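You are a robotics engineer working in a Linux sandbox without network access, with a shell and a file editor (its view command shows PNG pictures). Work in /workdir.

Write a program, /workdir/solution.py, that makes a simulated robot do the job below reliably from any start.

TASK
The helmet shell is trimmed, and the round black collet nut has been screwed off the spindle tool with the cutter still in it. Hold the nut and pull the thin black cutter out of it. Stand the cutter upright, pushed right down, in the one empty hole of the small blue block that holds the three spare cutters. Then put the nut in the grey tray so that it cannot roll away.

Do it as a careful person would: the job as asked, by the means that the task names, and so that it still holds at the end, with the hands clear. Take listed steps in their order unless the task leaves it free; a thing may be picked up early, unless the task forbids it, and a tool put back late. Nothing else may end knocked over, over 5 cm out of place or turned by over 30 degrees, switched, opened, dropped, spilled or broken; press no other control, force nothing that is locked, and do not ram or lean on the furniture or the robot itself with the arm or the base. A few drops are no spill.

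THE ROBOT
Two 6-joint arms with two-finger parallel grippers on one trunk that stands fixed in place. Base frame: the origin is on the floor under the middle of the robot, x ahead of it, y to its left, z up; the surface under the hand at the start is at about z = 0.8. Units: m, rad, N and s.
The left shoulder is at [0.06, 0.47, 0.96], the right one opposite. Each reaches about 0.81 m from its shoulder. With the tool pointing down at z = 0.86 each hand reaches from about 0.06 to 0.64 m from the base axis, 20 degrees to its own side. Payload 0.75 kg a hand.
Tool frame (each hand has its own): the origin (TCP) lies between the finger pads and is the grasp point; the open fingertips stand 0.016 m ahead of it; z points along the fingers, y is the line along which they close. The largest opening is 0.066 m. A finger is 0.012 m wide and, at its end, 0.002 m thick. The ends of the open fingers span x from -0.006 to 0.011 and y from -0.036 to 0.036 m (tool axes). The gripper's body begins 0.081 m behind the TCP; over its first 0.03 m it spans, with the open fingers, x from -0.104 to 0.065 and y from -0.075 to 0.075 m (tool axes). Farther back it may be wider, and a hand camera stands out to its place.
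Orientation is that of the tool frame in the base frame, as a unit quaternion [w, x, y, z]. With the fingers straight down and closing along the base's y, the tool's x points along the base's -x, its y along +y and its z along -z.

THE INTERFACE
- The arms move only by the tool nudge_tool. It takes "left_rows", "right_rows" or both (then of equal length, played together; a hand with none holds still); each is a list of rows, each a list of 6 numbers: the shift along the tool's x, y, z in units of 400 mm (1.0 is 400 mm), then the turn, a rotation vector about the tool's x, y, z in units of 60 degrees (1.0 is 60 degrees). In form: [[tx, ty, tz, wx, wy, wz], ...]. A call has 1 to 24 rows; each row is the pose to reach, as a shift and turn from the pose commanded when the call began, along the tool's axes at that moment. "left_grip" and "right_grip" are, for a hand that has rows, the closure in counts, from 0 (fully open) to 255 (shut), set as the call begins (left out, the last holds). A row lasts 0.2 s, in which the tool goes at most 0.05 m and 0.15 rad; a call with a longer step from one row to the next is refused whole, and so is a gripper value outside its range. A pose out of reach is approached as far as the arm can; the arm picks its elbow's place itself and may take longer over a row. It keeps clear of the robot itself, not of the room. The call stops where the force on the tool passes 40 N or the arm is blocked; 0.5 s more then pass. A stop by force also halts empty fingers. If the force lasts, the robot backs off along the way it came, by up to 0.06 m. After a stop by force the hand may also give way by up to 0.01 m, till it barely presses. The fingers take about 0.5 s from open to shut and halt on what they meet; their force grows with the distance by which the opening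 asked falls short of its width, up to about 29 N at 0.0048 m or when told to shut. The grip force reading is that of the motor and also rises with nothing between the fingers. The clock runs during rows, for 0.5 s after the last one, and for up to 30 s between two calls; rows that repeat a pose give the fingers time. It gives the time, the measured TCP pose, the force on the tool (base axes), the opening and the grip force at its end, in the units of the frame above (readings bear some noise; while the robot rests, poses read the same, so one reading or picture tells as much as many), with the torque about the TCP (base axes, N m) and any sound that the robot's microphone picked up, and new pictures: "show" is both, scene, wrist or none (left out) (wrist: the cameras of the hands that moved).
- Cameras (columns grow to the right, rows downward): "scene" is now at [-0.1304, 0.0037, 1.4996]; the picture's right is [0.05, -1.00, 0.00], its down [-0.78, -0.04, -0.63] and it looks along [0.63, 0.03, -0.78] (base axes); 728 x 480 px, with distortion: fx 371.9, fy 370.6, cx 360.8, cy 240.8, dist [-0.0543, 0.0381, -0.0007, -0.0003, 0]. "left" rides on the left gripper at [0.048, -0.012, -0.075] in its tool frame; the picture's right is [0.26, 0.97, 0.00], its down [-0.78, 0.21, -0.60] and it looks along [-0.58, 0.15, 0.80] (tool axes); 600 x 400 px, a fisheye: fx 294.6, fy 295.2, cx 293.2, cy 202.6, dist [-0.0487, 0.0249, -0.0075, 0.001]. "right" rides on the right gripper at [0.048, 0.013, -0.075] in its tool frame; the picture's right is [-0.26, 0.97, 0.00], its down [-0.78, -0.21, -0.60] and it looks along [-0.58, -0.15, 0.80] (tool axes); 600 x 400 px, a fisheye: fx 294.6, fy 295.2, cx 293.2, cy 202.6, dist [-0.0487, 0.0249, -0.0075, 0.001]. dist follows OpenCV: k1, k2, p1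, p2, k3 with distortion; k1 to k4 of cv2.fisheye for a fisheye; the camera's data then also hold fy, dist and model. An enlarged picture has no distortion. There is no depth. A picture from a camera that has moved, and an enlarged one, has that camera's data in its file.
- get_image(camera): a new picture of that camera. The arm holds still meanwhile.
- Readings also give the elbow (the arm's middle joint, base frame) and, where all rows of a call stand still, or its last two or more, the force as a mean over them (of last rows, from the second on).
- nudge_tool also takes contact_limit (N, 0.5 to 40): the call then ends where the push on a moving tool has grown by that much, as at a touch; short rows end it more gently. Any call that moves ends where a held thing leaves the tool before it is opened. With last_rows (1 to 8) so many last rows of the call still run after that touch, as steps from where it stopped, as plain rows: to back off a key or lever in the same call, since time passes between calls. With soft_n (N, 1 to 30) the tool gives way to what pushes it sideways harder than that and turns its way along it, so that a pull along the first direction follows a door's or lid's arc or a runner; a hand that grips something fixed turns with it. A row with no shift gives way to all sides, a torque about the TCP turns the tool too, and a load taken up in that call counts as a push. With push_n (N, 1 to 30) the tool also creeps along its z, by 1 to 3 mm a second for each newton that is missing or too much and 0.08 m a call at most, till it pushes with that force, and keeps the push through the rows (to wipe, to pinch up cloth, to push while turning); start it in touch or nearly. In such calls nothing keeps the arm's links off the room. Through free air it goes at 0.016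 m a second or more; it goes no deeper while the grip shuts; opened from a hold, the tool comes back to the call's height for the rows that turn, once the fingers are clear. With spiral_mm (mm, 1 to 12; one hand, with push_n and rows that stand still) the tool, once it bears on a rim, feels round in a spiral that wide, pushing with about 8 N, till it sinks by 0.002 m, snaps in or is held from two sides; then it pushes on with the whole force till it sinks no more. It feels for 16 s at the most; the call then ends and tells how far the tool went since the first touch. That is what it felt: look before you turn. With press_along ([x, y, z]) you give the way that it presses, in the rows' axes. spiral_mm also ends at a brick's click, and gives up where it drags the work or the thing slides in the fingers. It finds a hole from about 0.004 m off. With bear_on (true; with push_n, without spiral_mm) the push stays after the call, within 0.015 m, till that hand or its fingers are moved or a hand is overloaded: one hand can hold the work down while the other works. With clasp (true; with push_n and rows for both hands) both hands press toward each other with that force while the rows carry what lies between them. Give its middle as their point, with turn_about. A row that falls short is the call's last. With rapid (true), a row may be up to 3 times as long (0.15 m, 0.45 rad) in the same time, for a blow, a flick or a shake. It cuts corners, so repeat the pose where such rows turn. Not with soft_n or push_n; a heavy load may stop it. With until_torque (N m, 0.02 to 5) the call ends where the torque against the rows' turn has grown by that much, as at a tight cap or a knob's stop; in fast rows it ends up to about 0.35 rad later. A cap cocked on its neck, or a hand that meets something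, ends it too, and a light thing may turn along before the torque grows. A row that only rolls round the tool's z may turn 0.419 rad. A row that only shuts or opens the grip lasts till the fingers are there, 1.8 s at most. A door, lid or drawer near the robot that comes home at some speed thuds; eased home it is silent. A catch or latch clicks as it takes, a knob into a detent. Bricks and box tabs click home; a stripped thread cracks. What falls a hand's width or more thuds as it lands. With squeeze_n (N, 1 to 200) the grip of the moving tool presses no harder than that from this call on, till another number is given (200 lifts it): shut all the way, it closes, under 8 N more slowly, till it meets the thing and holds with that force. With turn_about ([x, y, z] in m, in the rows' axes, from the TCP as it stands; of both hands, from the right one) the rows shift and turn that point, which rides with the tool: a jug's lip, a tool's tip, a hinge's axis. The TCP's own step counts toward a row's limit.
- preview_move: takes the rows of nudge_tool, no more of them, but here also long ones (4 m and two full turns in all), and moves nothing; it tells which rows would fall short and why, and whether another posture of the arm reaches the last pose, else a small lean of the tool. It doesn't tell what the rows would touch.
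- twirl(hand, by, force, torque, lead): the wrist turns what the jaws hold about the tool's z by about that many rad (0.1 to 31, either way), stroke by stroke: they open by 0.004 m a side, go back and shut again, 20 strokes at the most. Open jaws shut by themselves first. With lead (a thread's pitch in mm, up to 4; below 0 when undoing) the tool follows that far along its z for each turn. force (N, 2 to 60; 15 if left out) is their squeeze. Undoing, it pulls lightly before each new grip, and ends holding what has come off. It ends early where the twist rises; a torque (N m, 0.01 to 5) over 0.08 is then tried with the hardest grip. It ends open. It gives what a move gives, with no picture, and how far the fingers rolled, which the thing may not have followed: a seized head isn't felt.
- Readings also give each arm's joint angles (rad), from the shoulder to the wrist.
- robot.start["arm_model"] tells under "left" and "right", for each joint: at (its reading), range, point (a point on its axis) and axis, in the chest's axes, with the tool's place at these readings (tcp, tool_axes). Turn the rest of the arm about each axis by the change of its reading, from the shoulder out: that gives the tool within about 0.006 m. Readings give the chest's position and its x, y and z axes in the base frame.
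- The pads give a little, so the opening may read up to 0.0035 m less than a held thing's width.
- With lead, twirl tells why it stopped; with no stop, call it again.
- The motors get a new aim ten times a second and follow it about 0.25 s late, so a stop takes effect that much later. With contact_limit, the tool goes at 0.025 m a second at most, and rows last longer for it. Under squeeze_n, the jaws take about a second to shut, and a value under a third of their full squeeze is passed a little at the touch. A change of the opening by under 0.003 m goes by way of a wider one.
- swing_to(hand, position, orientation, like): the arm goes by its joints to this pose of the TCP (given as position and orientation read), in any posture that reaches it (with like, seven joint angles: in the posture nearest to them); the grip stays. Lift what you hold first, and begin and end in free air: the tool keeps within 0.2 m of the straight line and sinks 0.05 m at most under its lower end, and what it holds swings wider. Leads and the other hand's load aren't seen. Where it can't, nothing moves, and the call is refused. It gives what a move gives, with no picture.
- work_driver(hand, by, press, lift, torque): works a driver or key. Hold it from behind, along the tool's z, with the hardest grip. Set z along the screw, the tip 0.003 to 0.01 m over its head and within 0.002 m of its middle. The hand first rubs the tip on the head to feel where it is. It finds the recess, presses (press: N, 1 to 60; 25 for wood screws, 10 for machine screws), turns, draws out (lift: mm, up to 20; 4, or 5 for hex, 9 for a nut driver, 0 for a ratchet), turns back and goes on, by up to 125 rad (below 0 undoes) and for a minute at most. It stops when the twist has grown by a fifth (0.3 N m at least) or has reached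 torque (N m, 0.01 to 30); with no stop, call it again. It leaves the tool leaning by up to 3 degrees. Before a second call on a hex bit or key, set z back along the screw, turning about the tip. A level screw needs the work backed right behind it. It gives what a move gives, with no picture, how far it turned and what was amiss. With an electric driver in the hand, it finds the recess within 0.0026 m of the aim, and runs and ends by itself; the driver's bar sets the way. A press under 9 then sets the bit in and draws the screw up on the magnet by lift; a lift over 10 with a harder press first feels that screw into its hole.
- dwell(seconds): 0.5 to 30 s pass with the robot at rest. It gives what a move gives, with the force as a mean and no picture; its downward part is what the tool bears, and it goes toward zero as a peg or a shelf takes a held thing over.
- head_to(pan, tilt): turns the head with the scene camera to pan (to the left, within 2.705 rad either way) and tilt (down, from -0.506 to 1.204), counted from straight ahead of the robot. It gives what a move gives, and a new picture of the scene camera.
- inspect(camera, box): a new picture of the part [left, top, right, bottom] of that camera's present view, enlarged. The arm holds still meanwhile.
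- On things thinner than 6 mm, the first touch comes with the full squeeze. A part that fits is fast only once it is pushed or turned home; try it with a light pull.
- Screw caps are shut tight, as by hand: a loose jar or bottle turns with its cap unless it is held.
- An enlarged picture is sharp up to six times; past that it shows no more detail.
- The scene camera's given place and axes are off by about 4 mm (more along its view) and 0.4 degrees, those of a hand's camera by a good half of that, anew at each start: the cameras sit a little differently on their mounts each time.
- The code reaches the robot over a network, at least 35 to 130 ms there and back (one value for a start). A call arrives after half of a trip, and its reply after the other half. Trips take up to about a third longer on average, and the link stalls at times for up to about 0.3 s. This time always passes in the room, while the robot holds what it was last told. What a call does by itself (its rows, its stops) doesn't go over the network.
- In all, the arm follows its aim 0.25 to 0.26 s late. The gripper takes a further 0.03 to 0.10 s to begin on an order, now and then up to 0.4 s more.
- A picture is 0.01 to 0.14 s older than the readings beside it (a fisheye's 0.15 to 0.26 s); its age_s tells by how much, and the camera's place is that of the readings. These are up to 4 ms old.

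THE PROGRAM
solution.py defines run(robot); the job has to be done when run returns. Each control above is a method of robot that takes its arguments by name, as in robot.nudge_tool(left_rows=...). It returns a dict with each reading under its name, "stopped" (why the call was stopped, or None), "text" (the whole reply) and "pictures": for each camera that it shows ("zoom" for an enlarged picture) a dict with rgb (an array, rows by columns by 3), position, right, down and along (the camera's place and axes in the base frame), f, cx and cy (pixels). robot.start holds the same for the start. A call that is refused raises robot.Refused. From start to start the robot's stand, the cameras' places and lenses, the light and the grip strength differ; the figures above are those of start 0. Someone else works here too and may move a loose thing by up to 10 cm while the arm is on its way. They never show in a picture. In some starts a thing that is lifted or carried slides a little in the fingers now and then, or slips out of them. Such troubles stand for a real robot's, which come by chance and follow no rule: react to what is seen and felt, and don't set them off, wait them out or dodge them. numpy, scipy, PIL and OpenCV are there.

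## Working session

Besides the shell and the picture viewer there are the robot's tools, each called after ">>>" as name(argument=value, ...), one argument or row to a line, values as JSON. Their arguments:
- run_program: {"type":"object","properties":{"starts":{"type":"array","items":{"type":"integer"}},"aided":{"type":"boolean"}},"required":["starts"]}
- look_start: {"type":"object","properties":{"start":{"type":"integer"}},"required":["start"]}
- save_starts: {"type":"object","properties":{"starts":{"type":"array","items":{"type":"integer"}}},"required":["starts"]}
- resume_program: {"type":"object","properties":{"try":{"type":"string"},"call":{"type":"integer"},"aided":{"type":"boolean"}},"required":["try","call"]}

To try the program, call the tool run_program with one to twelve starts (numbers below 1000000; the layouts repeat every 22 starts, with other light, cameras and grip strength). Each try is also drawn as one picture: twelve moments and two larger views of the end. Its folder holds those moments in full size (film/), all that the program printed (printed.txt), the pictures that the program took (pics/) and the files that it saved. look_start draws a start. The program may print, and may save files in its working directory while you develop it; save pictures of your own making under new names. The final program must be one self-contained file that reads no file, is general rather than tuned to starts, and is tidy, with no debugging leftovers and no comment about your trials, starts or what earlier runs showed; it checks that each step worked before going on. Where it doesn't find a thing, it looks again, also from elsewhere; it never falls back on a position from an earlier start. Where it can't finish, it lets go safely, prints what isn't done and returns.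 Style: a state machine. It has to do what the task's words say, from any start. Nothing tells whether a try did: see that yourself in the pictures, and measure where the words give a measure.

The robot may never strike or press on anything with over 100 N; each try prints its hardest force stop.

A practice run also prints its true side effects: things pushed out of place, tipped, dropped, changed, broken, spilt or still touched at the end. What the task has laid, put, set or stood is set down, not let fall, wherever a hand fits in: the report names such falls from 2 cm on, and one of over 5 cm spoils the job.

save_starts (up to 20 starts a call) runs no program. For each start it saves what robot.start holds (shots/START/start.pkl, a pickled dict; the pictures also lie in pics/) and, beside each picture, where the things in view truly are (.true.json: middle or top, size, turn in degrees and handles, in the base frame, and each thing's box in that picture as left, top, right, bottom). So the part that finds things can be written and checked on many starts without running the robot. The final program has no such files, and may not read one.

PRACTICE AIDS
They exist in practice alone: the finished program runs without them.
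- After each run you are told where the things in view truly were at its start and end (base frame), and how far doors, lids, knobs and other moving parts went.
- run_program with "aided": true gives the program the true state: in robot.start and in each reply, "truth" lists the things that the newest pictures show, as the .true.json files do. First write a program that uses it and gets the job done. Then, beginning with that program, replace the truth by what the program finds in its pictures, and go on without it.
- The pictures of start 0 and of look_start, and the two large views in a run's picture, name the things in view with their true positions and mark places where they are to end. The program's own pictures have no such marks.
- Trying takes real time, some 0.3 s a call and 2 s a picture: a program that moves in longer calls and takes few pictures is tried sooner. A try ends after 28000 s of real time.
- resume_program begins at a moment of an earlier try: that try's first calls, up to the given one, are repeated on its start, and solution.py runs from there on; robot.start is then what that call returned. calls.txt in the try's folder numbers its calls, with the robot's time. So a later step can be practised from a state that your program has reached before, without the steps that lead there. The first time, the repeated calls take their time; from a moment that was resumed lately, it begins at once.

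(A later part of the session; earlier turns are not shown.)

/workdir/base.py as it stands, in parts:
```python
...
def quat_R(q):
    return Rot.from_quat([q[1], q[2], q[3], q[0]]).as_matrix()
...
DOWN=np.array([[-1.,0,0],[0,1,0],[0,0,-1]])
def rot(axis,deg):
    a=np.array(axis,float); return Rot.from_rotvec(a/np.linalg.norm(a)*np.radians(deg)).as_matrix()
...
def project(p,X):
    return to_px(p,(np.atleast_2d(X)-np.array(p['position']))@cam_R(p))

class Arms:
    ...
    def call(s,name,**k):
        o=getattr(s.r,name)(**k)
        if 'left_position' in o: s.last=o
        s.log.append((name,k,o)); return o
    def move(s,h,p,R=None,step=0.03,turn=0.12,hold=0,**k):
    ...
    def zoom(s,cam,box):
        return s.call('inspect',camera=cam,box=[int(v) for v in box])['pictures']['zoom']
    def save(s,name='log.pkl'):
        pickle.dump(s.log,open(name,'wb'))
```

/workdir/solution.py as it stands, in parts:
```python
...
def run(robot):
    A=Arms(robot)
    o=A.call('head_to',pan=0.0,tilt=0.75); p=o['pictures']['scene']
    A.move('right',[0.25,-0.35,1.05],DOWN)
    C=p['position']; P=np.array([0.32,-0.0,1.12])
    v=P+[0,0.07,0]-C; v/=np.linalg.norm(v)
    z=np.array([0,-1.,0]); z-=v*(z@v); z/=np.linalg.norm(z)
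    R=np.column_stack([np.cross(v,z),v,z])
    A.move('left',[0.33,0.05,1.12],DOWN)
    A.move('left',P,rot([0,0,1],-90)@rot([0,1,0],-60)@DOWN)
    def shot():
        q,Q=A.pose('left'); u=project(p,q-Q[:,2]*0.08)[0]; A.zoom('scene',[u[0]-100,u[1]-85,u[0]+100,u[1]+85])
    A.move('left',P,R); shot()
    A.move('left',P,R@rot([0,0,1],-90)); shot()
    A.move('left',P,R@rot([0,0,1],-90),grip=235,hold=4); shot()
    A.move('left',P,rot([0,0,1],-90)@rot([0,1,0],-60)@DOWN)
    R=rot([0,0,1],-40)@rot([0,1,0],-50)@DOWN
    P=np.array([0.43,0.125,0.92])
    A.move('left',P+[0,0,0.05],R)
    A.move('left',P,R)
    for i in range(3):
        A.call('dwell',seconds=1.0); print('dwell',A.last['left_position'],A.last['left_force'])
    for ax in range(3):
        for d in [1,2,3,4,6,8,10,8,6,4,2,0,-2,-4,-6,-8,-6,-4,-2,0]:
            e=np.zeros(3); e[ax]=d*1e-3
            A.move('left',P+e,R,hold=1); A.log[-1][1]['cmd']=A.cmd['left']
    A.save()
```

View /workdir/m.png

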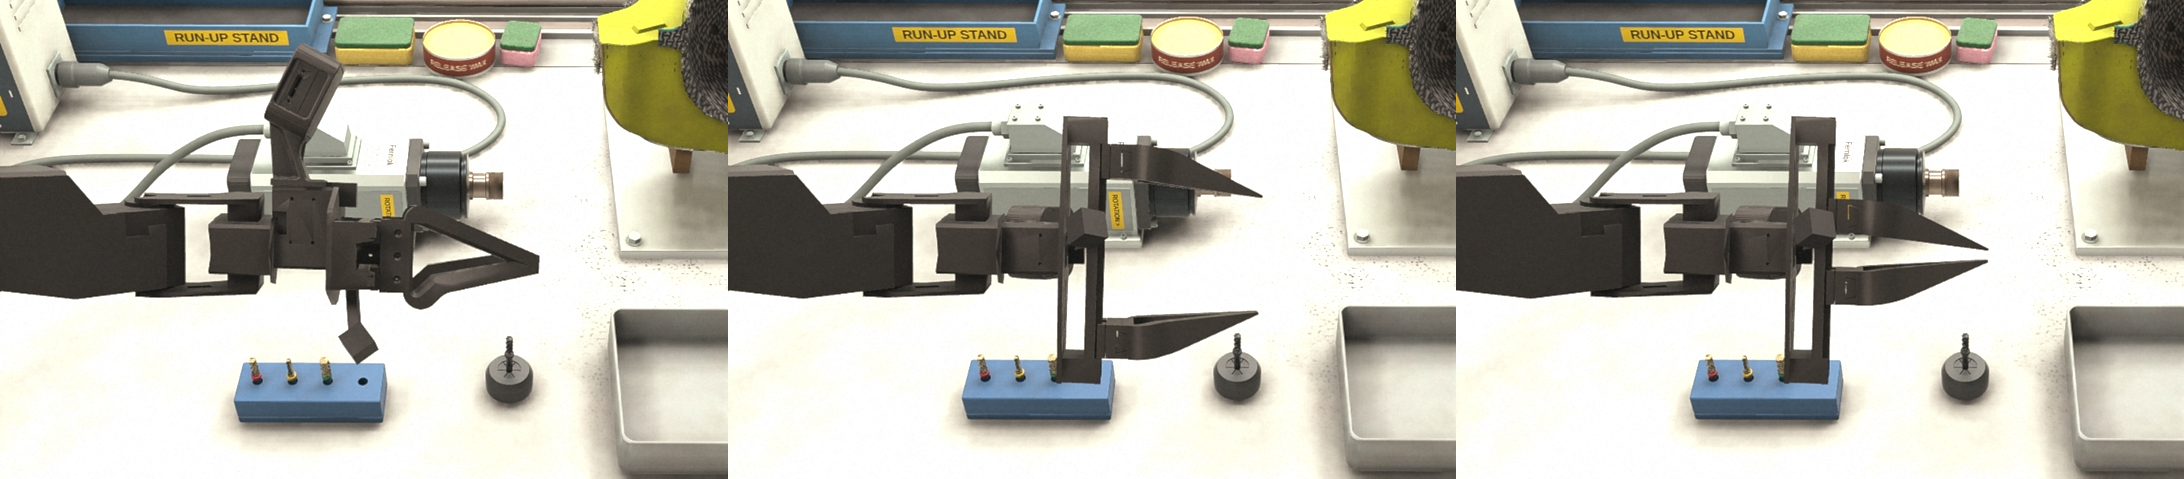

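```bash
cd /workdir; cat > kin.py <<'E'
from base import *
class Kin:
    def __init__(s,start,h):
        m=start['arm_model'][h]; keep=[i for i,r in enumerate(m['range']) if r[1]>r[0]]
        s.keep=keep; s.at=np.array(m['at'])[keep]; s.rng=np.array(m['range'])[keep]
        C=np.array(start['chest axes']).T; c=np.array(start['chest position'])
        s.pt=np.array(m['point'])[keep]@C.T+c; ax=np.array(m['axis'])[keep]@C.T; s.ax=ax/np.linalg.norm(ax,axis=1)[:,None]
        s.p=C@np.array(m['tcp'])+c; u,_,vt=np.linalg.svd(C@np.array(m['tool_axes']).T); s.R=u@vt
    def fk(s,q,jac=False):
        R=np.eye(3); t=np.zeros(3); A=[];P=[]
        for a,p,d in zip(s.ax,s.pt,q-s.at):
            A.append(R@a);P.append(R@p+t)
            r=Rot.from_rotvec(a*d).as_matrix(); t=t+R@(p-r@p); R=R@r
        p=R@s.p+t
        if not jac: return p,R@s.R
        A=np.array(A);P=np.array(P)
        return p,R@s.R,np.vstack([np.cross(A,p-P).T,A.T])
    def ik(s,p,R,q):
        q=np.array(q,float)
        for _ in range(100):
            a,B,J=s.fk(q,True); e=np.r_[p-a,Rot.from_matrix(R@B.T).as_rotvec()]
            if np.abs(e).max()<1e-7: return q
            d=np.linalg.solve(J.T@J+1e-6*np.eye(6),J.T@e); q+=d*min(1,0.3/np.abs(d).max())
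        return None
E
cat > a1.py <<'E'
from kin import *
np.set_printoptions(precision=1,suppress=True,linewidth=200)
L=pickle.load(open('runs/005_start0/log.pkl','rb')); st=pickle.load(open('shots/0/start.pkl','rb'))
K=Kin(st,'left')
zs=[i for i,l in enumerate(L) if l[0]=='inspect']
i=zs[0]; z=L[i][2]['pictures']['zoom']; o=L[i-1][2]; p=np.array(o['left_position']);R=quat_R(o['left_orientation'])
# rectify on tool x-z plane
zz,xx=np.meshgrid(np.arange(-0.25,0.05,0.00025),np.arange(-0.13,0.09,0.00025))
X=p+zz.reshape(-1,1)*R[:,2]+xx.reshape(-1,1)*R[:,0]; u=project(z,X).astype(np.float32)
im=cv2.remap(z['rgb'][:,:,::-1],u[:,0].reshape(zz.shape),u[:,1].reshape(zz.shape),cv2.INTER_CUBIC)
im=(255*(im/255.)**0.6).astype(np.uint8)
for v in range(-240,50,20): c=int((v+250)*4); cv2.line(im,(c,0),(c,2000),(0,0,255),1); cv2.putText(im,str(v),(c+2,12),0,0.45,(255,0,0),1)
for v in range(-120,90,20): c=int((v+130)*4); cv2.line(im,(0,c),(2000,c),(0,0,255),1); cv2.putText(im,str(v),(2,c-2),0,0.45,(255,0,0),1)
cv2.imwrite('m.png',im)
q0=None
for n,k,o in L:
    if 'cmd' in k:
        q=np.array(o['left_joint angles'])[K.keep]; p,R,J=K.fk(q,True)
        pm=np.array(o['left_position']);Rm=quat_R(o['left_orientation'])
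        qm=K.ik(pm,Rm,q); qc=K.ik(*k['cmd'],q)
        if q0 is None: q0=q; print(q,(p-pm)*1e3)
        tau=J.T@np.r_[o['left_force'],o['left_ft_torque']]
        print('cmd',(qc-q0)*1e3,'q',(q-q0)*1e3,'e',(qc-q)*1e3,'tau',tau)
E
python3 a1.py
```

```text
[ 0.8  0.2  2.  -0.8  0.1  0.9] [-0.  -0.2  0.2]
cmd [  11.6   40.1   -0.8 -605.9   -1.9  614.7] q [0. 0. 0. 0. 0. 0.] e [  11.6   40.1   -0.8 -605.9   -1.9  614.7] tau [ 0.6 -1.2  0.5  0.1  0.2  0. ]
cmd [   9.7   42.    -3.7 -585.3   -3.2  592.8] q [  0.   0.   0. -12.   0.  14.] e [   9.7   42.    -3.7 -573.3   -3.2  578.8] tau [ 0.4 -1.   0.7  0.   0.3  0. ]
cmd [   7.7   43.9   -6.6 -563.6   -4.5  569.8] q [ -2.   5.   0. -51.   0.  50.] e [   9.7   38.9   -6.6 -512.6   -4.5  519.8] tau [ 0.2 -1.9  1.   0.   0.5  0. ]
cmd [   5.8   45.8   -9.5 -540.7   -5.8  545.6] q [ -2.   7.   0. -58.  -2.  57.] e [   7.8   38.8   -9.5 -482.7   -3.8  488.6] tau [-0.2 -1.7  1.7  0.1  0.8  0.1]
cmd [   1.9   49.6  -15.3 -491.    -8.3  493.4] q [ -5.  10.  -2. -40.  -2.  40.] e [   6.9   39.6  -13.3 -451.    -6.3  453.4] tau [-0.2 -1.1  2.5  0.   1.  -0. ]
cmd [  -1.9   53.4  -21.2 -435.8  -10.5  435.8] q [-9. 16. -7. -7. -4.  3.] e [   7.1   37.4  -14.2 -428.8   -6.5  432.8] tau [ 0.3 -1.2  2.7 -0.   0.9 -0.1]
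cmd [  -5.7   57.2  -27.  -374.9  -12.6  372.4] q [-12.  19. -13.  40.  -6. -44.] e [   6.3   38.2  -14.  -414.9   -6.6  416.4] tau [ 0.  -1.3  2.4  0.   1.  -0. ]
cmd [  -1.9   53.4  -21.2 -435.8  -10.5  435.8] q [-12.  19. -14.  58.  -6. -60.] e [  10.1   34.4   -7.2 -493.8   -4.5  495.8] tau [-0.3 -0.4  1.8 -0.   0.7 -0. ]
cmd [   1.9   49.6  -15.3 -491.    -8.3  493.4] q [-12.  19. -14.  49.  -6. -54.] e [  13.9   30.6   -1.3 -540.    -2.3  547.4] tau [-0.1  0.1 -0.6  0.1 -0.1  0.1]
cmd [   5.8   45.8   -9.5 -540.7   -5.8  545.6] q [-10.  19. -11.  17.  -6. -21.] e [  15.8   26.8    1.5 -557.7    0.2  566.6] tau [ 0.4  0.5 -1.6 -0.  -0.6  0. ]
cmd [   9.7   42.    -3.7 -585.3   -3.2  592.8] q [ -7.  19.  -9. -16.  -6.  17.] e [  16.7   23.     5.3 -569.3    2.8  575.8] tau [-0.2  0.4 -1.9  0.  -0.6  0.1]
cmd [  13.6   38.3    2.1 -625.4   -0.5  635.5] q [ -2.  19.   0. -87.  -6.  90.] e [  15.6   19.3    2.1 -538.4    5.5  545.5] tau [-0.2  1.2 -2.1 -0.  -0.7  0. ]
cmd [  17.5   34.5    7.8 -661.3    2.3  674. ] q [   0.   19.    5. -120.   -6.  125.] e [  17.5   15.5    2.8 -541.3    8.3  549. ] tau [-0.6  1.3 -2.3 -0.1 -0.6 -0. ]
cmd [  21.5   30.8   13.5 -693.5    5.2  708.8] q [   4.   19.    8. -175.   -4.  179.] e [  17.5   11.8    5.5 -518.5    9.2  529.8] tau [-0.2  1.7 -2.2 -0.  -0.7  0. ]
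cmd [  25.6   27.1   19.1 -722.3    8.3  740.3] q [   9.   19.   15. -244.    0.  255.] e [  16.6    8.1    4.1 -478.3    8.3  485.3] tau [ 0.   2.6 -2.1 -0.  -0.7  0. ]
cmd [  29.6   23.4   24.7 -748.2   11.4  768.8] q [  14.   16.   19. -283.    3.  295.] e [  15.6    7.4    5.7 -465.2    8.4  473.8] tau [-0.3  2.3 -2.6 -0.  -0.7  0. ]
cmd [  25.6   27.1   19.1 -722.3    8.3  740.3] q [  14.   16.   20. -300.    3.  309.] e [  11.6   11.1   -0.9 -422.3    5.3  431.3] tau [ 0.4  1.5 -2.2 -0.  -0.5  0. ]
cmd [  21.5   30.8   13.5 -693.5    5.2  708.8] q [  12.   16.   20. -297.    3.  309.] e [   9.5   14.8   -6.5 -396.5    2.2  399.8] tau [0.2 1.5 0.  0.1 0.1 0.1]
cmd [  17.5   34.5    7.8 -661.3    2.3  674. ] q [   9.   16.   19. -286.    1.  295.] e [   8.5   18.5  -11.2 -375.3    1.3  379. ] tau [ 0.2  0.3  0.6 -0.   0.2 -0. ]
cmd [  13.6   38.3    2.1 -625.4   -0.5  635.5] q [   5.   16.   15. -248.    0.  255.] e [   8.6   22.3  -12.9 -377.4   -0.5  380.5] tau [-0.1 -0.1  1.4 -0.   0.6 -0.1]
cmd [  11.5   36.4    4.9 -640.7   -2.2  649.5] q [   4.   16.   15. -241.   -4.  246.] e [   7.5   20.4  -10.1 -399.7    1.8  403.5] tau [ 0.6  0.8  1.1 -0.   0.2 -0.1]
cmd [   9.5   34.6    7.6 -656.7   -3.8  664.2] q [  -2.   16.   15. -232.   -7.  235.] e [  11.5   18.6   -7.4 -424.7    3.2  429.2] tau [ 0.2  0.2 -0.1 -0.   0.1 -0. ]
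cmd [   7.5   32.8   10.4 -673.6   -5.5  679.8] q [  -2.   14.   13. -229.   -7.  232.] e [   9.5   18.8   -2.6 -444.6    1.5  447.8] tau [ 0.6  1.  -0.6 -0.1 -0.2 -0.1]
cmd [   5.4   31.    13.2 -691.5   -7.1  696.4] q [  -3.   14.   15. -227.   -9.  228.] e [   8.4   17.    -1.8 -464.5    1.9  468.4] tau [ 1.1  1.4 -1.4 -0.1 -0.5 -0. ]
cmd [   1.3   27.4   18.7 -730.4  -10.3  732.7] q [  -7.   14.   17. -220.  -11.  220.] e [   8.3   13.4    1.7 -510.4    0.7  512.7] tau [ 0.9  1.6 -2.  -0.1 -0.5 -0.1]
cmd [  -2.9   23.8   24.1 -774.2  -13.5  773.9] q [ -10.   14.   24. -208.  -14.  204.] e [   7.1    9.8    0.1 -566.2    0.5  569.9] tau [ 0.9  2.  -2.2 -0.1 -0.6 -0. ]
cmd [  -7.1   20.2   29.6 -824.   -16.6  821. ] q [ -15.   14.   27. -201.  -18.  193.] e [   7.9    6.2    2.6 -623.     1.4  628. ] tau [ 0.7  2.1 -2.3 -0.1 -0.6 -0. ]
cmd [  -2.9   23.8   24.1 -774.2  -13.5  773.9] q [ -15.   12.   27. -196.  -18.  192.] e [  12.1   11.8   -2.9 -578.2    4.5  581.9] tau [-0.1  1.9 -1.5 -0.1 -0.3 -0.1]
cmd [   1.3   27.4   18.7 -730.4  -10.3  732.7] q [ -14.   12.   27. -189.  -18.  188.] e [  15.3   15.4   -8.3 -541.4    7.7  544.7] tau [-1.3  1.9  0.3 -0.   0.2 -0. ]
cmd [   5.4   31.    13.2 -691.5   -7.1  696.4] q [ -10.   12.   26. -182.  -14.  181.] e [  15.4   19.   -12.8 -509.5    6.9  515.4] tau [-1.1  0.9  1.5 -0.1  0.5 -0.1]
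cmd [   9.5   34.6    7.6 -656.7   -3.8  664.2] q [  -7.   12.   20. -182.  -11.  181.] e [  16.5   22.6  -12.4 -474.7    7.2  483.2] tau [-1.   0.3  1.5  0.   0.5  0. ]
cmd [  13.6   38.3    2.1 -625.4   -0.5  635.5] q [  -2.   12.   15. -171.   -7.  176.] e [  15.6   26.3  -12.9 -454.4    6.5  459.5] tau [-1.7  0.3  1.8 -0.   0.8 -0. ]
cmd [  17.6   41.9   -3.5 -597.     2.8  609.6] q [   4.   12.    8. -175.   -2.  179.] e [  13.6   29.9  -11.5 -422.     4.8  430.6] tau [-0.9 -0.3  1.6  0.1  0.5  0.1]
cmd [  21.6   45.6   -9.2 -571.1    6.2  586.2] q [   7.   12.    5. -183.    0.  192.] e [  14.6   33.6  -14.2 -388.1    6.2  394.2] tau [-0.9 -1.1  1.6  0.1  0.5  0.1]
cmd [  25.6   49.3  -14.9 -547.3    9.6  564.9] q [  11.   12.   -2. -171.    5.  183.] e [  14.6   37.3  -12.9 -376.3    4.6  381.9] tau [-0.8 -1.1  2.4  0.1  0.7  0. ]
cmd [  29.6   53.   -20.6 -525.3   13.   545.4] q [  14.   14.   -7. -175.    8.  186.] e [  15.6   39.   -13.6 -350.3    5.   359.4] tau [-1.4 -2.2  1.9  0.1  0.8  0. ]
cmd [  25.6   49.3  -14.9 -547.3    9.6  564.9] q [  14.   14.   -7. -175.    8.  186.] e [  11.6   35.3   -7.9 -372.3    1.6  378.9] tau [ 0.1 -1.4  0.3  0.   0.1  0. ]
cmd [  21.6   45.6   -9.2 -571.1    6.2  586.2] q [  12.   14.   -7. -187.    7.  193.] e [   9.6   31.6   -2.2 -384.1   -0.8  393.2] tau [ 0.9 -0.8 -0.9  0.1 -0.3  0.1]
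cmd [  17.6   41.9   -3.5 -597.     2.8  609.6] q [   9.   14.   -4. -199.    3.  206.] e [   8.6   27.9    0.5 -398.    -0.2  403.6] tau [ 1.6  0.6 -1.2 -0.1 -0.6 -0. ]
cmd [  13.6   38.3    2.1 -625.4   -0.5  635.5] q [   4.   14.    1. -192.    0.  199.] e [   9.6   24.3    1.1 -433.4   -0.5  436.5] tau [ 1.4  0.9 -1.2 -0.1 -0.5 -0.1]
cmd [  13.6   36.1    1.1 -571.    -0.   581. ] q [   4.   14.    1. -192.    0.  199.] e [   9.6   22.1    0.1 -379.    -0.   382. ] tau [ 1.7  0.4 -1.2 -0.  -0.6 -0. ]
cmd [  13.6   33.9    0.1 -517.6    0.6  527.5] q [   4.   14.    1. -176.   -2.  181.] e [   9.6   19.9   -0.9 -341.6    2.6  346.5] tau [ 1.1  1.3 -1.  -0.1 -0.5 -0.1]
cmd [  13.6   31.8   -1.  -465.4    1.4  475.2] q [   4.   14.    3. -127.   -2.  134.] e [   9.6   17.8   -4.  -338.4    3.4  341.2] tau [ 0.4  1.2 -1.4 -0.1 -0.6 -0. ]
cmd [  13.6   29.6   -2.  -414.7    2.4  424.4] q [  4.  14.   3. -98.   0. 104.] e [   9.6   15.6   -5.  -316.7    2.4  320.4] tau [-0.1  1.1 -0.1 -0.1 -0.2 -0.1]
cmd [  13.7   25.4   -4.1 -318.4    4.7  328. ] q [  4.  14.   3. -35.   3.  42.] e [   9.7   11.4   -7.1 -283.4    1.7  286. ] tau [-0.2  1.5  0.1 -0.1 -0.2 -0.1]
cmd [  13.7   21.1   -6.3 -229.7    7.6  239.1] q [  4.  12.   3.  52.   8. -46.] e [   9.7    9.1   -9.3 -281.7   -0.4  285.1] tau [ 0.   2.  -0.4 -0.  -0.4 -0. ]
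cmd [  13.7   17.    -8.5 -149.    11.   158.3] q [   4.   12.    3.  126.   14. -119.] e [   9.7    5.   -11.5 -275.    -3.   277.3] tau [-1.1  2.7  1.1 -0.   0.3 -0. ]
cmd [  13.7   21.1   -6.3 -229.7    7.6  239.1] q [   2.   12.    1.  138.   14. -133.] e [  11.7    9.1   -7.3 -367.7   -6.4  372.1] tau [ 0.1  2.5  0.7 -0.   0.3 -0.1]
cmd [  13.7   25.4   -4.1 -318.4    4.7  328. ] q [   2.   12.    1.  105.   14. -103.] e [  11.7   13.4   -5.1 -423.4   -9.3  431. ] tau [ 0.1  1.4 -0.1  0.   0.1  0. ]
cmd [  13.6   29.6   -2.  -414.7    2.4  424.4] q [  2.  12.   1.  49.   8. -47.] e [  11.6   17.6   -3.  -463.7   -5.6  471.4] tau [ 0.5  0.4 -0.5  0.1 -0.1  0.1]
cmd [  13.6   33.9    0.1 -517.6    0.6  527.5] q [ 2. 12.  1.  2.  3.  1.] e [  11.6   21.9   -0.9 -519.6   -2.4  526.5] tau [ 0.3  0.3 -0.4  0.  -0.   0.1]
cmd [  13.6   38.3    2.1 -625.4   -0.5  635.5] q [  2.  10.   1. -72.   0.  73.] e [  11.6   28.3    1.1 -553.4   -0.5  562.5] tau [ 0.4 -0.8 -0.9  0.  -0.1  0.1]
cmd [  13.6   42.6    4.  -735.9   -0.9  746.1] q [   2.   12.    1. -143.   -2.  146.] e [  11.6   30.6    3.  -592.9    1.1  600.1] tau [-0.1 -0.7 -0.6  0.   0.1  0. ]
cmd [  13.5   47.     6.  -846.4   -0.6  856.8] q [   2.   12.    1. -183.   -4.  185.] e [  11.5   35.     5.  -663.4    3.4  671.8] tau [ 0.  -0.8  0.1  0.   0.2  0. ]
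cmd [  13.5   51.5    7.8 -954.3    0.3  964.8] q [   2.   14.    1. -325.   -6.  331.] e [  11.5   37.5    6.8 -629.3    6.3  633.8] tau [ 0.  -1.  -0.2  0.1  0.2  0.1]
cmd [   13.5    55.9     9.7 -1057.2     2.   1068. ] q [   2.   17.    1. -410.   -9.  413.] e [  11.5   38.9    8.7 -647.2   11.   655. ] tau [ 0.4 -0.7 -0.4  0.   0.   0. ]
cmd [  13.5   51.5    7.8 -954.3    0.3  964.8] q [   2.   17.    3. -415.   -9.  422.] e [  11.5   34.5    4.8 -539.3    9.3  542.8] tau [ 0.4  0.2 -0.4 -0.  -0.1 -0. ]
cmd [  13.5   47.     6.  -846.4   -0.6  856.8] q [   2.   17.    3. -361.   -9.  371.] e [  11.5   30.     3.  -485.4    8.4  485.8] tau [ 0.2  0.  -0.2 -0.  -0.1 -0. ]
cmd [  13.6   42.6    4.  -735.9   -0.9  746.1] q [   2.   17.    3. -305.   -9.  316.] e [  11.6   25.6    1.  -430.9    8.1  430.1] tau [-0.2  0.9 -0.3 -0.  -0.1 -0. ]
cmd [  13.6   38.3    2.1 -625.4   -0.5  635.5] q [   2.   17.    5. -265.   -9.  275.] e [  11.6   21.3   -2.9 -360.4    8.5  360.5] tau [-0.4  0.7 -0.5 -0.  -0.1 -0. ]
```

View /workdir/m.png

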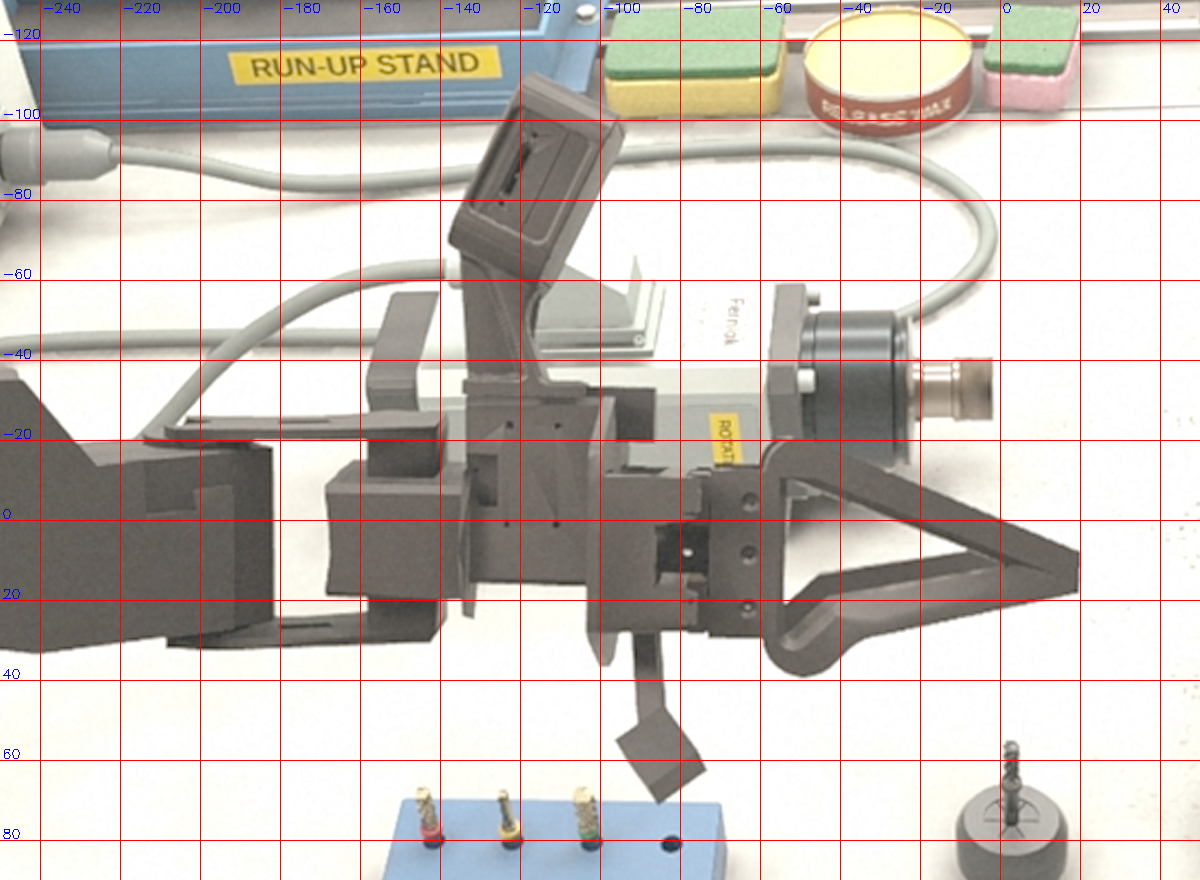

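```bash
cd /workdir; cat > a2.py <<'E'
from kin import *
np.set_printoptions(precision=2,suppress=True,linewidth=200)
st=pickle.load(open('shots/0/start.pkl','rb'))
K={h:Kin(st,h) for h in('left','right')}
def lean(az,t): return rot([0,0,1],az)@rot([0,1,0],-t)@DOWN
def go(h,p,az,t):
    k=K[h]; q=k.at.copy(); p0=k.p
    for s in np.linspace(0,1,30)[1:]:
        q=k.ik(p0+(np.array(p)-p0)*s,lean(az*s,t*s),q)
        if q is None: break
    print(h,p,az,t,q)
for y in(-0.05,0.05):
  for az in(-30,0,20,40): go('right',[0.47,y,0.82],az,55)
  for az in(0,45): go('right',[0.47,y,0.82],az,25)
for x in(0.28,0.32):
  for az in (70,90,100): go('right',[x,0,0.82],az,55); go('left',[x,0,0.855],-az,50)
for y in(0.075,0.175):
  for az in(-90,-20,0,20): go('left',[0.45,y,0.85],az,50)
for y in(-0.24,-0.14):
  go('right',[0.45,y,0.82],90,50);go('right',[0.45,y,0.82],0,0);go('right',[0.45,y,0.82],90,15)
go('right',[0.45,0.08,0.88],90,50)
E
python3 a2.py
```

```text
right [0.47, -0.05, 0.82] -30 55 [ 1.08  1.08  0.89 -0.99  1.37  1.92]
right [0.47, -0.05, 0.82] 0 55 [ 1.04  0.8   1.47 -1.33  0.81  2.  ]
right [0.47, -0.05, 0.82] 20 55 [ 0.96  0.7   1.68 -1.76  0.5   2.17]
right [0.47, -0.05, 0.82] 40 55 [ 0.84  0.65  1.78 -2.71  0.27  2.8 ]
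right [0.47, -0.05, 0.82] 0 25 [ 0.91  0.81  1.19 -0.43  0.92  1.14]
right [0.47, -0.05, 0.82] 45 25 [ 0.8   0.71  1.37 -0.01  0.62  0.02]
right [0.47, 0.05, 0.82] -30 55 None
right [0.47, 0.05, 0.82] 0 55 [ 1.13  1.11  0.83 -1.06  1.01  1.64]
right [0.47, 0.05, 0.82] 20 55 [ 1.07  0.92  1.2  -1.28  0.6   1.68]
right [0.47, 0.05, 0.82] 40 55 [ 0.97  0.84  1.37 -1.64  0.22  1.8 ]
right [0.47, 0.05, 0.82] 0 25 None
right [0.47, 0.05, 0.82] 45 25 [ 0.92  1.01  0.78 -0.07  0.92  0.17]
right [0.28, 0, 0.82] 70 55 [ 1.09  0.52  2.08 -3.4   0.42  3.31]
left [0.28, 0, 0.855] -70 50 [ 1.1   0.4   2.03 -0.53 -0.19  0.44]
right [0.28, 0, 0.82] 90 55 [ 0.95  0.56  1.99  2.02  0.56 -2.48]
left [0.28, 0, 0.855] -90 50 [ 0.96  0.45  1.95  1.64  0.45 -2.07]
right [0.28, 0, 0.82] 100 55 [ 0.89  0.59  1.91  1.71  0.67 -2.34]
left [0.28, 0, 0.855] -100 50 [ 0.91  0.49  1.88  1.42  0.61 -2.01]
right [0.32, 0, 0.82] 70 55 [ 1.    0.56  1.99 -3.63  0.4   3.47]
left [0.32, 0, 0.855] -70 50 [ 1.    0.45  1.95  2.18  0.2  -2.33]
right [0.32, 0, 0.82] 90 55 [ 0.87  0.6   1.88  1.84  0.58 -2.34]
left [0.32, 0, 0.855] -90 50 [ 0.88  0.5   1.85  1.48  0.51 -1.96]
right [0.32, 0, 0.82] 100 55 [ 0.82  0.65  1.79  1.58  0.71 -2.23]
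left [0.32, 0, 0.855] -100 50 [ 0.84  0.55  1.76  1.31  0.67 -1.93]
left [0.45, 0.075, 0.85] -90 50 [ 0.56  0.63  1.62  1.21  0.77 -1.89]
left [0.45, 0.075, 0.85] -20 50 [ 0.95  0.54  1.79 -1.51  0.45  1.92]
left [0.45, 0.075, 0.85] 0 50 [ 1.03  0.64  1.61 -1.2   0.78  1.89]
left [0.45, 0.075, 0.85] 20 50 [ 1.07  0.78  1.33 -0.99  1.13  1.92]
left [0.45, 0.175, 0.85] -90 50 [ 0.35  0.53  1.83  1.21  0.88 -2.09]
left [0.45, 0.175, 0.85] -20 50 [ 0.78  0.37  2.12 -2.05  0.37  2.37]
left [0.45, 0.175, 0.85] 0 50 [ 0.89  0.44  1.99 -1.48  0.64  2.13]
left [0.45, 0.175, 0.85] 20 50 [ 0.95  0.55  1.78 -1.15  0.94  2.09]
right [0.45, -0.24, 0.82] 90 50 [ 0.2   0.56  1.91  1.21  0.93 -2.27]
right [0.45, -0.24, 0.82] 0 0 [0.53 0.54 1.63 0.   0.98 0.53]
right [0.45, -0.24, 0.82] 90 15 [ 0.43  0.48  1.75  0.33  0.82 -1.35]
right [0.45, -0.14, 0.82] 90 50 [ 0.43  0.63  1.77  1.28  0.81 -2.12]
right [0.45, -0.14, 0.82] 0 0 [0.7  0.71 1.31 0.   1.13 0.7 ]
right [0.45, -0.14, 0.82] 90 15 [ 0.62  0.62  1.5   0.27  0.89 -1.11]
right [0.45, 0.08, 0.88] 90 50 [ 0.79  0.9   0.99  0.88  0.77 -1.28]
```

```bash
cd /workdir; cat >> base.py <<'E'
def lean(az,t): return rot([0,0,1],az)@rot([0,1,0],-t)@DOWN
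E
(cat base.py; tail -n +2 kin.py) > solution.py; cat >> solution.py <<'E'
def run(robot):
    A=Arms(robot); K={h:Kin(robot.start,h) for h in('left','right')}
    for h in K: A.cmd[h]=(A.cmd[h][0],DOWN)
    y0=[t for t in robot.start['truth'] if t['name']=='burr stand'][0]['centre'][1]
    def go(h,p,az,t,shot=True):
        A.move(h,p,lean(az,t),hold=2,**({'show':'wrist'} if shot else {})); A.log[-1][1]['tag']=(h,p,az,t)
    def sweep(h):
        k=K[h]; p,R=A.cmd[h]; q=k.ik(p,R,np.array(A.last[h+'_joint angles'])[k.keep])
        for d in [10,20,30,32,34,36,30,20,10,0,-10,-20,-30,-32,-34,-36,-20,0,20,0]:
            qc=q+d*1e-3*np.array([0.6,1,-0.8,1,1,1]); A.move(h,*k.fk(qc),hold=1); A.log[-1][1]['qc']=(h,qc)
    A.move('right',[0.25,-0.30,1.05],DOWN)
    go('left',[0.42,y0,0.98],0,10)
    go('left',[0.42,y0,0.93],0,30)
    go('left',[0.42,y0,0.92],0,50)
    sweep('left')
    go('left',[0.44,y0-0.03,0.90],0,50)
    go('left',[0.40,y0,0.90],15,50)
    go('left',[0.42,y0,0.95],0,15)
    go('left',[0.42,y0,0.95],-45,15)
    go('left',[0.43,y0+0.03,0.95],-90,15)
    go('left',[0.43,y0+0.06,0.93],-90,50)
    go('left',[0.40,y0+0.10,0.92],-90,50)
    go('left',[0.33,0.3,1.0],-90,10,False)
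    go('right',[0.36,y0-0.2,0.98],45,20)
    go('right',[0.40,y0-0.12,0.95],80,30)
    go('right',[0.42,y0-0.10,0.92],90,55)
    sweep('right')
    go('right',[0.38,y0-0.12,0.90],80,55)
    go('right',[0.38,y0-0.12,0.95],80,25)
    go('right',[0.40,y0-0.12,0.95],30,35)
    A.save()
E
```

```text
(no output)
```

>>> run_program(
  starts=[0,1,4],
  aided=true,
)

```text
start 0: the program ran to its end; ended at 75 s after 58 calls; force stops 0; side effects: none; picture: runs/006_start0/film.png
truly, at the start (base frame, m): collet nut middle [0.47, 0.0, 0.812], turned -90.0 degrees; black router burr middle [0.47, 0.0, 0.839], turned -90.0 degrees; fourth burr stand hole top [0.45, 0.125, 0.808], turned -90.0 degrees; scrap tray middle [0.45, -0.19, 0.822], turned -90.0 degrees; thick router burr middle [0.45, 0.155, 0.833], turned -90.0 degrees; slim router burr middle [0.45, 0.185, 0.833], turned -90.0 degrees; burr stand middle [0.45, 0.17, 0.815], turned -90.0 degrees; medium router burr middle [0.45, 0.215, 0.833], turned -90.0 degrees; toggle clamp lever middle [0.629, -0.297, 0.917], turned to -0.0 degrees (shut 0.0, open 62.0); spindle tool middle [0.69, 0.141, 0.867], turned 0.0 degrees
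truly, at the end (base frame, m): collet nut middle [0.47, 0.0, 0.812], turned -90.0 degrees; black router burr middle [0.47, 0.0, 0.839], turned -90.0 degrees; fourth burr stand hole top [0.45, 0.125, 0.808], turned -90.0 degrees; scrap tray middle [0.45, -0.19, 0.822], turned -90.0 degrees; thick router burr middle [0.45, 0.155, 0.833], turned -90.0 degrees; slim router burr middle [0.45, 0.185, 0.833], turned -90.0 degrees; burr stand middle [0.45, 0.17, 0.815], turned -90.0 degrees; medium router burr middle [0.45, 0.215, 0.833], turned -90.0 degrees; spindle tool middle [0.69, 0.141, 0.867], turned 0.0 degrees; toggle clamp lever middle [0.629, -0.297, 0.917], turned to -0.0 degrees (shut 0.0, open 62.0)
truly, parts that move: toggle clamp lever turns from 0 (shut) to 62 (open) degrees: -0 at the start, -0 to -0 on the way, -0 at the end
 [-0.76 -0.28  0.03] F [-12.9, -14.7, 2.4] open 0.066 0.0 None
right cmd [0.4057 0.0818 0.9126] err mm [-0.6 -2.3  0.5] deg [-0.88  0.2  -0.19] F [-14.0, -15.1, 0.9] open 0.066 0.0 None
right cmd [0.4048 0.0825 0.9121] err mm [-1.8 -2.1 -1.2] deg [-0.62  0.59  0.09] F [-15.6, -16.0, 1.4] open 0.066 0.1 None
right cmd [0.4039 0.0832 0.9116] err mm [-0.7 -2.8 -0.8] deg [-0.72  0.19  0.14] F [-10.8, -13.0, 1.3] open 0.066 0.1 None
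right cmd [0.4066 0.0811 0.913 ] err mm [-2.1 -0.3 -2.2] deg [-0.58  0.55  0.18] F [-3.0, -3.4, 0.3] open 0.066 0.0 None
right cmd [0.4111 0.0774 0.9153] err mm [-3.2  1.6 -4.9] deg [-0.5   0.83  0.4 ] F [8.7, 9.2, 1.8] open 0.066 0.0 None
right cmd [0.4156 0.0737 0.9176] err mm [ -3.3   0.3 -11.8] deg [-1.28  1.19  0.48] F [13.8, 13.7, -2.4] open 0.066 0.0 None
right cmd [0.42 0.07 0.92] err mm [ -3.2   0.6 -16.4] deg [-1.36  1.73  0.54] F [16.2, 16.3, -4.6] open 0.066 0.0 None
right cmd [0.4244 0.0662 0.9224] err mm [ -2.7   0.7 -20.3] deg [-1.76  1.73  0.58] F [16.5, 16.7, -6.1] open 0.066 0.0 None
right cmd [0.4287 0.0623 0.9248] err mm [ -3.   -0.  -20.6] deg [-1.58  1.8   0.66] F [17.5, 17.6, -4.4] open 0.066 0.1 None
right cmd [0.433  0.0584 0.9272] err mm [ -3.9   0.6 -20.6] deg [-1.78  1.62  0.68] F [16.1, 17.9, -4.9] open 0.066 0.1 None
right cmd [0.4339 0.0576 0.9277] err mm [ -3.9   1.  -20.7] deg [-1.73  1.87  0.73] F [10.5, 12.3, -5.2] open 0.066 0.1 None
right cmd [0.4347 0.0569 0.9282] err mm [ -3.8   1.2 -20.7] deg [-1.57  1.8   0.53] F [17.8, 17.1, -4.6] open 0.066 0.0 None
right cmd [0.4356 0.0561 0.9287] err mm [ -3.1   0.4 -20.9] deg [-1.63  1.65  0.46] F [17.7, 17.9, -4.0] open 0.066 0.0 None
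right cmd [0.4287 0.0623 0.9248] err mm [ -0.6  -3.7 -15.9] deg [-1.64  1.16 -0.04] F [-5.1, -4.9, -4.3] open 0.066 0.1 None
right cmd [0.42 0.07 0.92] err mm [-0.1 -3.6 -4.7] deg [-0.82  0.4  -0.07] F [-11.5, -12.5, -0.5] open 0.066 0.1 None
right cmd [0.4111 0.0774 0.9153] err mm [ 0.1 -2.9 -0.9] deg [-0.76  0.3  -0.15] F [-16.2, -15.7, 2.0] open 0.066 0.1 None
right cmd [0.42 0.07 0.92] err mm [-3.3  0.6 -7.5] deg [-1.    1.01  0.52] F [1.4, 1.0, -0.7] open 0.066 0.2 None
right cmd [0.38 0.05 0.9 ] err mm [ -0.1  -1.3 -16.1] deg [-1.43  1.34  0.3 ] F [12.8, 14.3, -6.3] open 0.066 0.0 None
right cmd [0.38 0.05 0.95] err mm [-0.9 -2.9  0.3] deg [-0.46  0.47  0.21] F [-15.6, -23.7, -6.1] open 0.066 0.0 None
right cmd [0.4  0.05 0.95] err mm [-0.1 -2.8 -4.8] deg [-0.96  0.42 -0.  ] F [-7.4, -18.0, -5.3] open 0.066 0.1 None

start 1: the program ran to its end; ended at 76 s after 58 calls; force stops 0; side effects: none; picture: runs/006_start1/film.png
truly, at the start (base frame, m): collet nut middle [0.47, -0.05, 0.812], turned -90.0 degrees; black router burr middle [0.47, -0.05, 0.839], turned -90.0 degrees; fourth burr stand hole top [0.45, 0.075, 0.808], turned -90.0 degrees; scrap tray middle [0.45, -0.24, 0.822], turned -90.0 degrees; thick router burr middle [0.45, 0.105, 0.833], turned -90.0 degrees; slim router burr middle [0.45, 0.135, 0.833], turned -90.0 degrees; medium router burr middle [0.45, 0.165, 0.833], turned -90.0 degrees; burr stand middle [0.45, 0.12, 0.815], turned -90.0 degrees; spindle tool middle [0.69, 0.091, 0.867], turned 0.0 degrees; toggle clamp lever middle [0.629, -0.347, 0.917], turned to -0.0 degrees (shut 0.0, open 62.0)
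truly, at the end (base frame, m): collet nut middle [0.47, -0.05, 0.812], turned -90.0 degrees; black router burr middle [0.47, -0.05, 0.839], turned -90.0 degrees; fourth burr stand hole top [0.45, 0.075, 0.808], turned -90.0 degrees; scrap tray middle [0.45, -0.24, 0.822], turned -90.0 degrees; thick router burr middle [0.45, 0.105, 0.833], turned -90.0 degrees; burr stand middle [0.45, 0.12, 0.815], turned -90.0 degrees; slim router burr middle [0.45, 0.135, 0.833], turned -90.0 degrees; medium router burr middle [0.45, 0.165, 0.833], turned -90.0 degrees; spindle tool middle [0.69, 0.091, 0.867], turned 0.0 degrees; toggle clamp lever middle [0.629, -0.347, 0.917], turned to -0.0 degrees (shut 0.0, open 62.0)
truly, parts that move: toggle clamp lever turns from 0 (shut) to 62 (open) degrees: -0 at the start, -0 to -0 on the way, -0 at the end
7 -1.1] deg [-0.61  0.55  0.  ] F [-14.8, -13.7, 1.3] open 0.066 0.0 None
right cmd [0.4081 0.0328 0.9144] err mm [-1.  -2.6 -0.7] deg [-0.71  0.27  0.03] F [-10.5, -9.8, 2.3] open 0.066 0.0 None
right cmd [0.4073 0.0336 0.9141] err mm [-0.4 -3.2  0.1] deg [-0.59  0.06 -0.09] F [-6.3, -6.3, 3.2] open 0.066 0.0 None
right cmd [0.4066 0.0343 0.9137] err mm [-0.4 -2.8 -0.9] deg [-0.55  0.15 -0.24] F [-8.8, -8.5, 2.6] open 0.066 0.0 None
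right cmd [0.4088 0.032  0.9147] err mm [-2.6 -1.3 -2.8] deg [-0.6   0.62  0.22] F [-5.2, -3.1, 0.4] open 0.066 0.1 None
right cmd [0.4126 0.028  0.9165] err mm [-2.8  0.2 -6.5] deg [-0.7   0.87  0.21] F [7.9, 8.0, 0.7] open 0.066 0.1 None
right cmd [0.4163 0.024  0.9182] err mm [ -2.4  -0.6 -12.3] deg [-1.04  1.23  0.16] F [11.8, 9.9, -2.0] open 0.066 0.0 None
right cmd [0.42 0.02 0.92] err mm [ -3.5  -1.3 -18.1] deg [-1.36  1.88  0.25] F [14.1, 13.5, -5.9] open 0.066 0.0 None
right cmd [0.4236 0.0159 0.9218] err mm [ -3.2  -0.5 -21.2] deg [-1.64  1.62  0.31] F [15.6, 14.0, -6.0] open 0.066 0.1 None
right cmd [0.4272 0.0118 0.9236] err mm [ -3.4  -0.1 -20.5] deg [-1.52  2.06  0.27] F [16.1, 13.3, -5.3] open 0.066 0.0 None
right cmd [0.4308 0.0076 0.9255] err mm [ -3.5  -0.2 -20.1] deg [-1.24  1.98  0.34] F [15.2, 12.9, -6.3] open 0.066 0.1 None
right cmd [0.4315 0.0068 0.9258] err mm [ -4.   -0.4 -20.9] deg [-1.43  2.04  0.55] F [9.9, 9.7, -6.4] open 0.066 0.0 None
right cmd [0.4322 0.0059 0.9262] err mm [ -3.9  -0.2 -20.7] deg [-1.61  1.89  0.47] F [12.3, 9.2, -5.0] open 0.066 0.0 None
right cmd [0.4329 0.0051 0.9266] err mm [ -3.2   0.  -20.2] deg [-1.64  1.74  0.39] F [14.6, 13.0, -6.1] open 0.066 0.0 None
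right cmd [0.4272 0.0118 0.9236] err mm [ -0.8  -4.  -14.6] deg [-1.3   0.9   0.05] F [-1.4, -2.2, -2.8] open 0.066 0.0 None
right cmd [0.42 0.02 0.92] err mm [-0.9 -4.4 -5.5] deg [-0.89  0.33 -0.1 ] F [-11.1, -9.5, 0.1] open 0.066 0.2 None
right cmd [0.4126 0.028  0.9165] err mm [-1.1 -5.3 -3. ] deg [-0.74  0.26 -0.02] F [-14.4, -13.3, 1.8] open 0.066 0.1 None
right cmd [0.42 0.02 0.92] err mm [-2.8 -1.2 -9.1] deg [-0.89  1.12  0.49] F [1.1, 1.1, -0.5] open 0.066 0.0 None
right cmd [0.38 0.   0.9 ] err mm [ -1.5  -3.  -16.7] deg [-1.57  1.36 -0.07] F [11.6, 11.5, -6.9] open 0.066 0.1 None
right cmd [0.38 0.   0.95] err mm [-0.5 -3.2 -2. ] deg [-0.64  0.34  0.1 ] F [-13.4, -17.7, -4.7] open 0.066 0.0 None
right cmd [0.4  0.   0.95] err mm [ -0.6  -1.6 -10.3] deg [-1.06  0.77 -0.  ] F [3.4, 1.9, -2.4] open 0.066 0.0 None

start 4: the program ran to its end; ended at 74 s after 58 calls; force stops 0; side effects: none; picture: runs/006_start4/film.png
truly, at the start (base frame, m): collet nut middle [0.47, -0.05, 0.812], turned -90.0 degrees; black router burr middle [0.47, -0.05, 0.839], turned -90.0 degrees; fourth burr stand hole top [0.45, 0.075, 0.808], turned -90.0 degrees; scrap tray middle [0.45, -0.24, 0.822], turned -90.0 degrees; thick router burr middle [0.45, 0.105, 0.833], turned -90.0 degrees; slim router burr middle [0.45, 0.135, 0.833], turned -90.0 degrees; medium router burr middle [0.45, 0.165, 0.833], turned -90.0 degrees; burr stand middle [0.45, 0.12, 0.815], turned -90.0 degrees; toggle clamp lever middle [0.629, -0.347, 0.917], turned to -0.0 degrees (shut 0.0, open 62.0); spindle tool middle [0.69, 0.091, 0.867], turned 0.0 degrees; toggle clamp arm middle [0.768, -0.347, 0.916], turned to 0.0 degrees (shut -1.0, open 100.0)
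truly, at the end (base frame, m): collet nut middle [0.47, -0.05, 0.812], turned -90.0 degrees; black router burr middle [0.47, -0.05, 0.839], turned -90.0 degrees; fourth burr stand hole top [0.45, 0.075, 0.808], turned -90.0 degrees; scrap tray middle [0.45, -0.24, 0.822], turned -90.0 degrees; thick router burr middle [0.45, 0.105, 0.833], turned -90.0 degrees; burr stand middle [0.45, 0.12, 0.815], turned -90.0 degrees; slim router burr middle [0.45, 0.135, 0.833], turned -90.0 degrees; medium router burr middle [0.45, 0.165, 0.833], turned -90.0 degrees; spindle tool middle [0.69, 0.091, 0.867], turned 0.0 degrees; toggle clamp lever middle [0.629, -0.347, 0.917], turned to -0.0 degrees (shut 0.0, open 62.0)
truly, parts that move: toggle clamp lever turns from 0 (shut) to 62 (open) degrees: -0 at the start, -0 to -0 on the way, -0 at the end; toggle clamp arm turns from -1 (shut) to 100 (open) degrees: 0 at the start, 0 to 0 on the way, 0 at the end
.7  1.2] deg [-0.83  0.04 -0.08] F [-13.7, -12.4, 1.9] open 0.066 0.1 None
right cmd [0.4081 0.0328 0.9144] err mm [-0.5 -2.2  2. ] deg [-0.78 -0.09 -0.16] F [-6.7, -7.2, 2.7] open 0.066 0.0 None
right cmd [0.4073 0.0336 0.9141] err mm [ 0.1 -2.5  1.8] deg [-0.66 -0.15 -0.2 ] F [-9.9, -9.4, 2.6] open 0.066 0.0 None
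right cmd [0.4066 0.0343 0.9137] err mm [-0.8 -2.7  0.1] deg [-0.78  0.03  0.16] F [-12.8, -13.1, 2.3] open 0.066 0.0 None
right cmd [0.4088 0.032  0.9147] err mm [-2.8 -0.4 -0.9] deg [-0.64  0.72  0.37] F [-12.1, -10.2, 1.7] open 0.066 0.0 None
right cmd [0.4126 0.028  0.9165] err mm [-2.1  1.3 -4.4] deg [-0.44  0.47  0.45] F [7.5, 7.5, 0.9] open 0.066 0.0 None
right cmd [0.4163 0.024  0.9182] err mm [ -2.6   0.6 -10.3] deg [-1.14  0.97  0.48] F [7.4, 8.6, -3.2] open 0.066 0.0 None
right cmd [0.42 0.02 0.92] err mm [ -2.4   0.3 -15.7] deg [-1.18  1.41  0.46] F [15.0, 11.5, -5.1] open 0.066 0.1 None
right cmd [0.4236 0.0159 0.9218] err mm [ -3.    0.4 -18.8] deg [-1.32  1.73  0.46] F [14.8, 13.6, -5.5] open 0.066 0.1 None
right cmd [0.4272 0.0118 0.9236] err mm [ -2.4  -0.4 -20.1] deg [-1.52  1.84  0.34] F [15.4, 14.5, -5.5] open 0.066 0.0 None
right cmd [0.4308 0.0076 0.9255] err mm [ -3.6   0.3 -18.9] deg [-1.6   1.62  0.33] F [15.1, 13.8, -6.4] open 0.066 0.0 None
right cmd [0.4315 0.0068 0.9258] err mm [ -3.5   0.3 -19.1] deg [-1.68  1.72  0.29] F [10.3, 9.9, -6.7] open 0.066 0.1 None
right cmd [0.4322 0.0059 0.9262] err mm [ -2.8  -0.1 -19.4] deg [-1.71  1.85  0.35] F [8.1, 8.3, -6.4] open 0.066 0.0 None
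right cmd [0.4329 0.0051 0.9266] err mm [ -3.    0.3 -19.1] deg [-1.58  1.74  0.57] F [13.0, 12.8, -5.9] open 0.066 0.1 None
right cmd [0.4272 0.0118 0.9236] err mm [ -0.3  -3.2 -12.8] deg [-1.59  1.12  0.15] F [-5.4, -4.8, -3.0] open 0.066 0.0 None
right cmd [0.42 0.02 0.92] err mm [ 0.3 -3.7 -2.6] deg [-0.75  0.25  0.04] F [-9.6, -8.1, 0.5] open 0.066 0.0 None
right cmd [0.4126 0.028  0.9165] err mm [ 0.9 -3.1  0.2] deg [-0.56  0.01 -0.25] F [-11.5, -10.9, 1.9] open 0.066 0.0 None
right cmd [0.42 0.02 0.92] err mm [-1.4  1.2 -6. ] deg [-0.75  0.83  0.34] F [7.5, 6.0, 0.0] open 0.066 0.1 None
right cmd [0.38 0.   0.9 ] err mm [  1.4  -1.2 -15.5] deg [-1.5   1.35  0.11] F [13.6, 11.7, -7.4] open 0.066 0.0 None
right cmd [0.38 0.   0.95] err mm [ 1.3 -2.8  1.5] deg [-0.22  0.26 -0.09] F [-13.0, -16.7, -4.4] open 0.066 0.0 None
right cmd [0.4  0.   0.95] err mm [-0.8 -2.5 -9. ] deg [-1.22  0.69  0.2 ] F [-2.6, -6.3, -3.2] open 0.066 0.0 None
```

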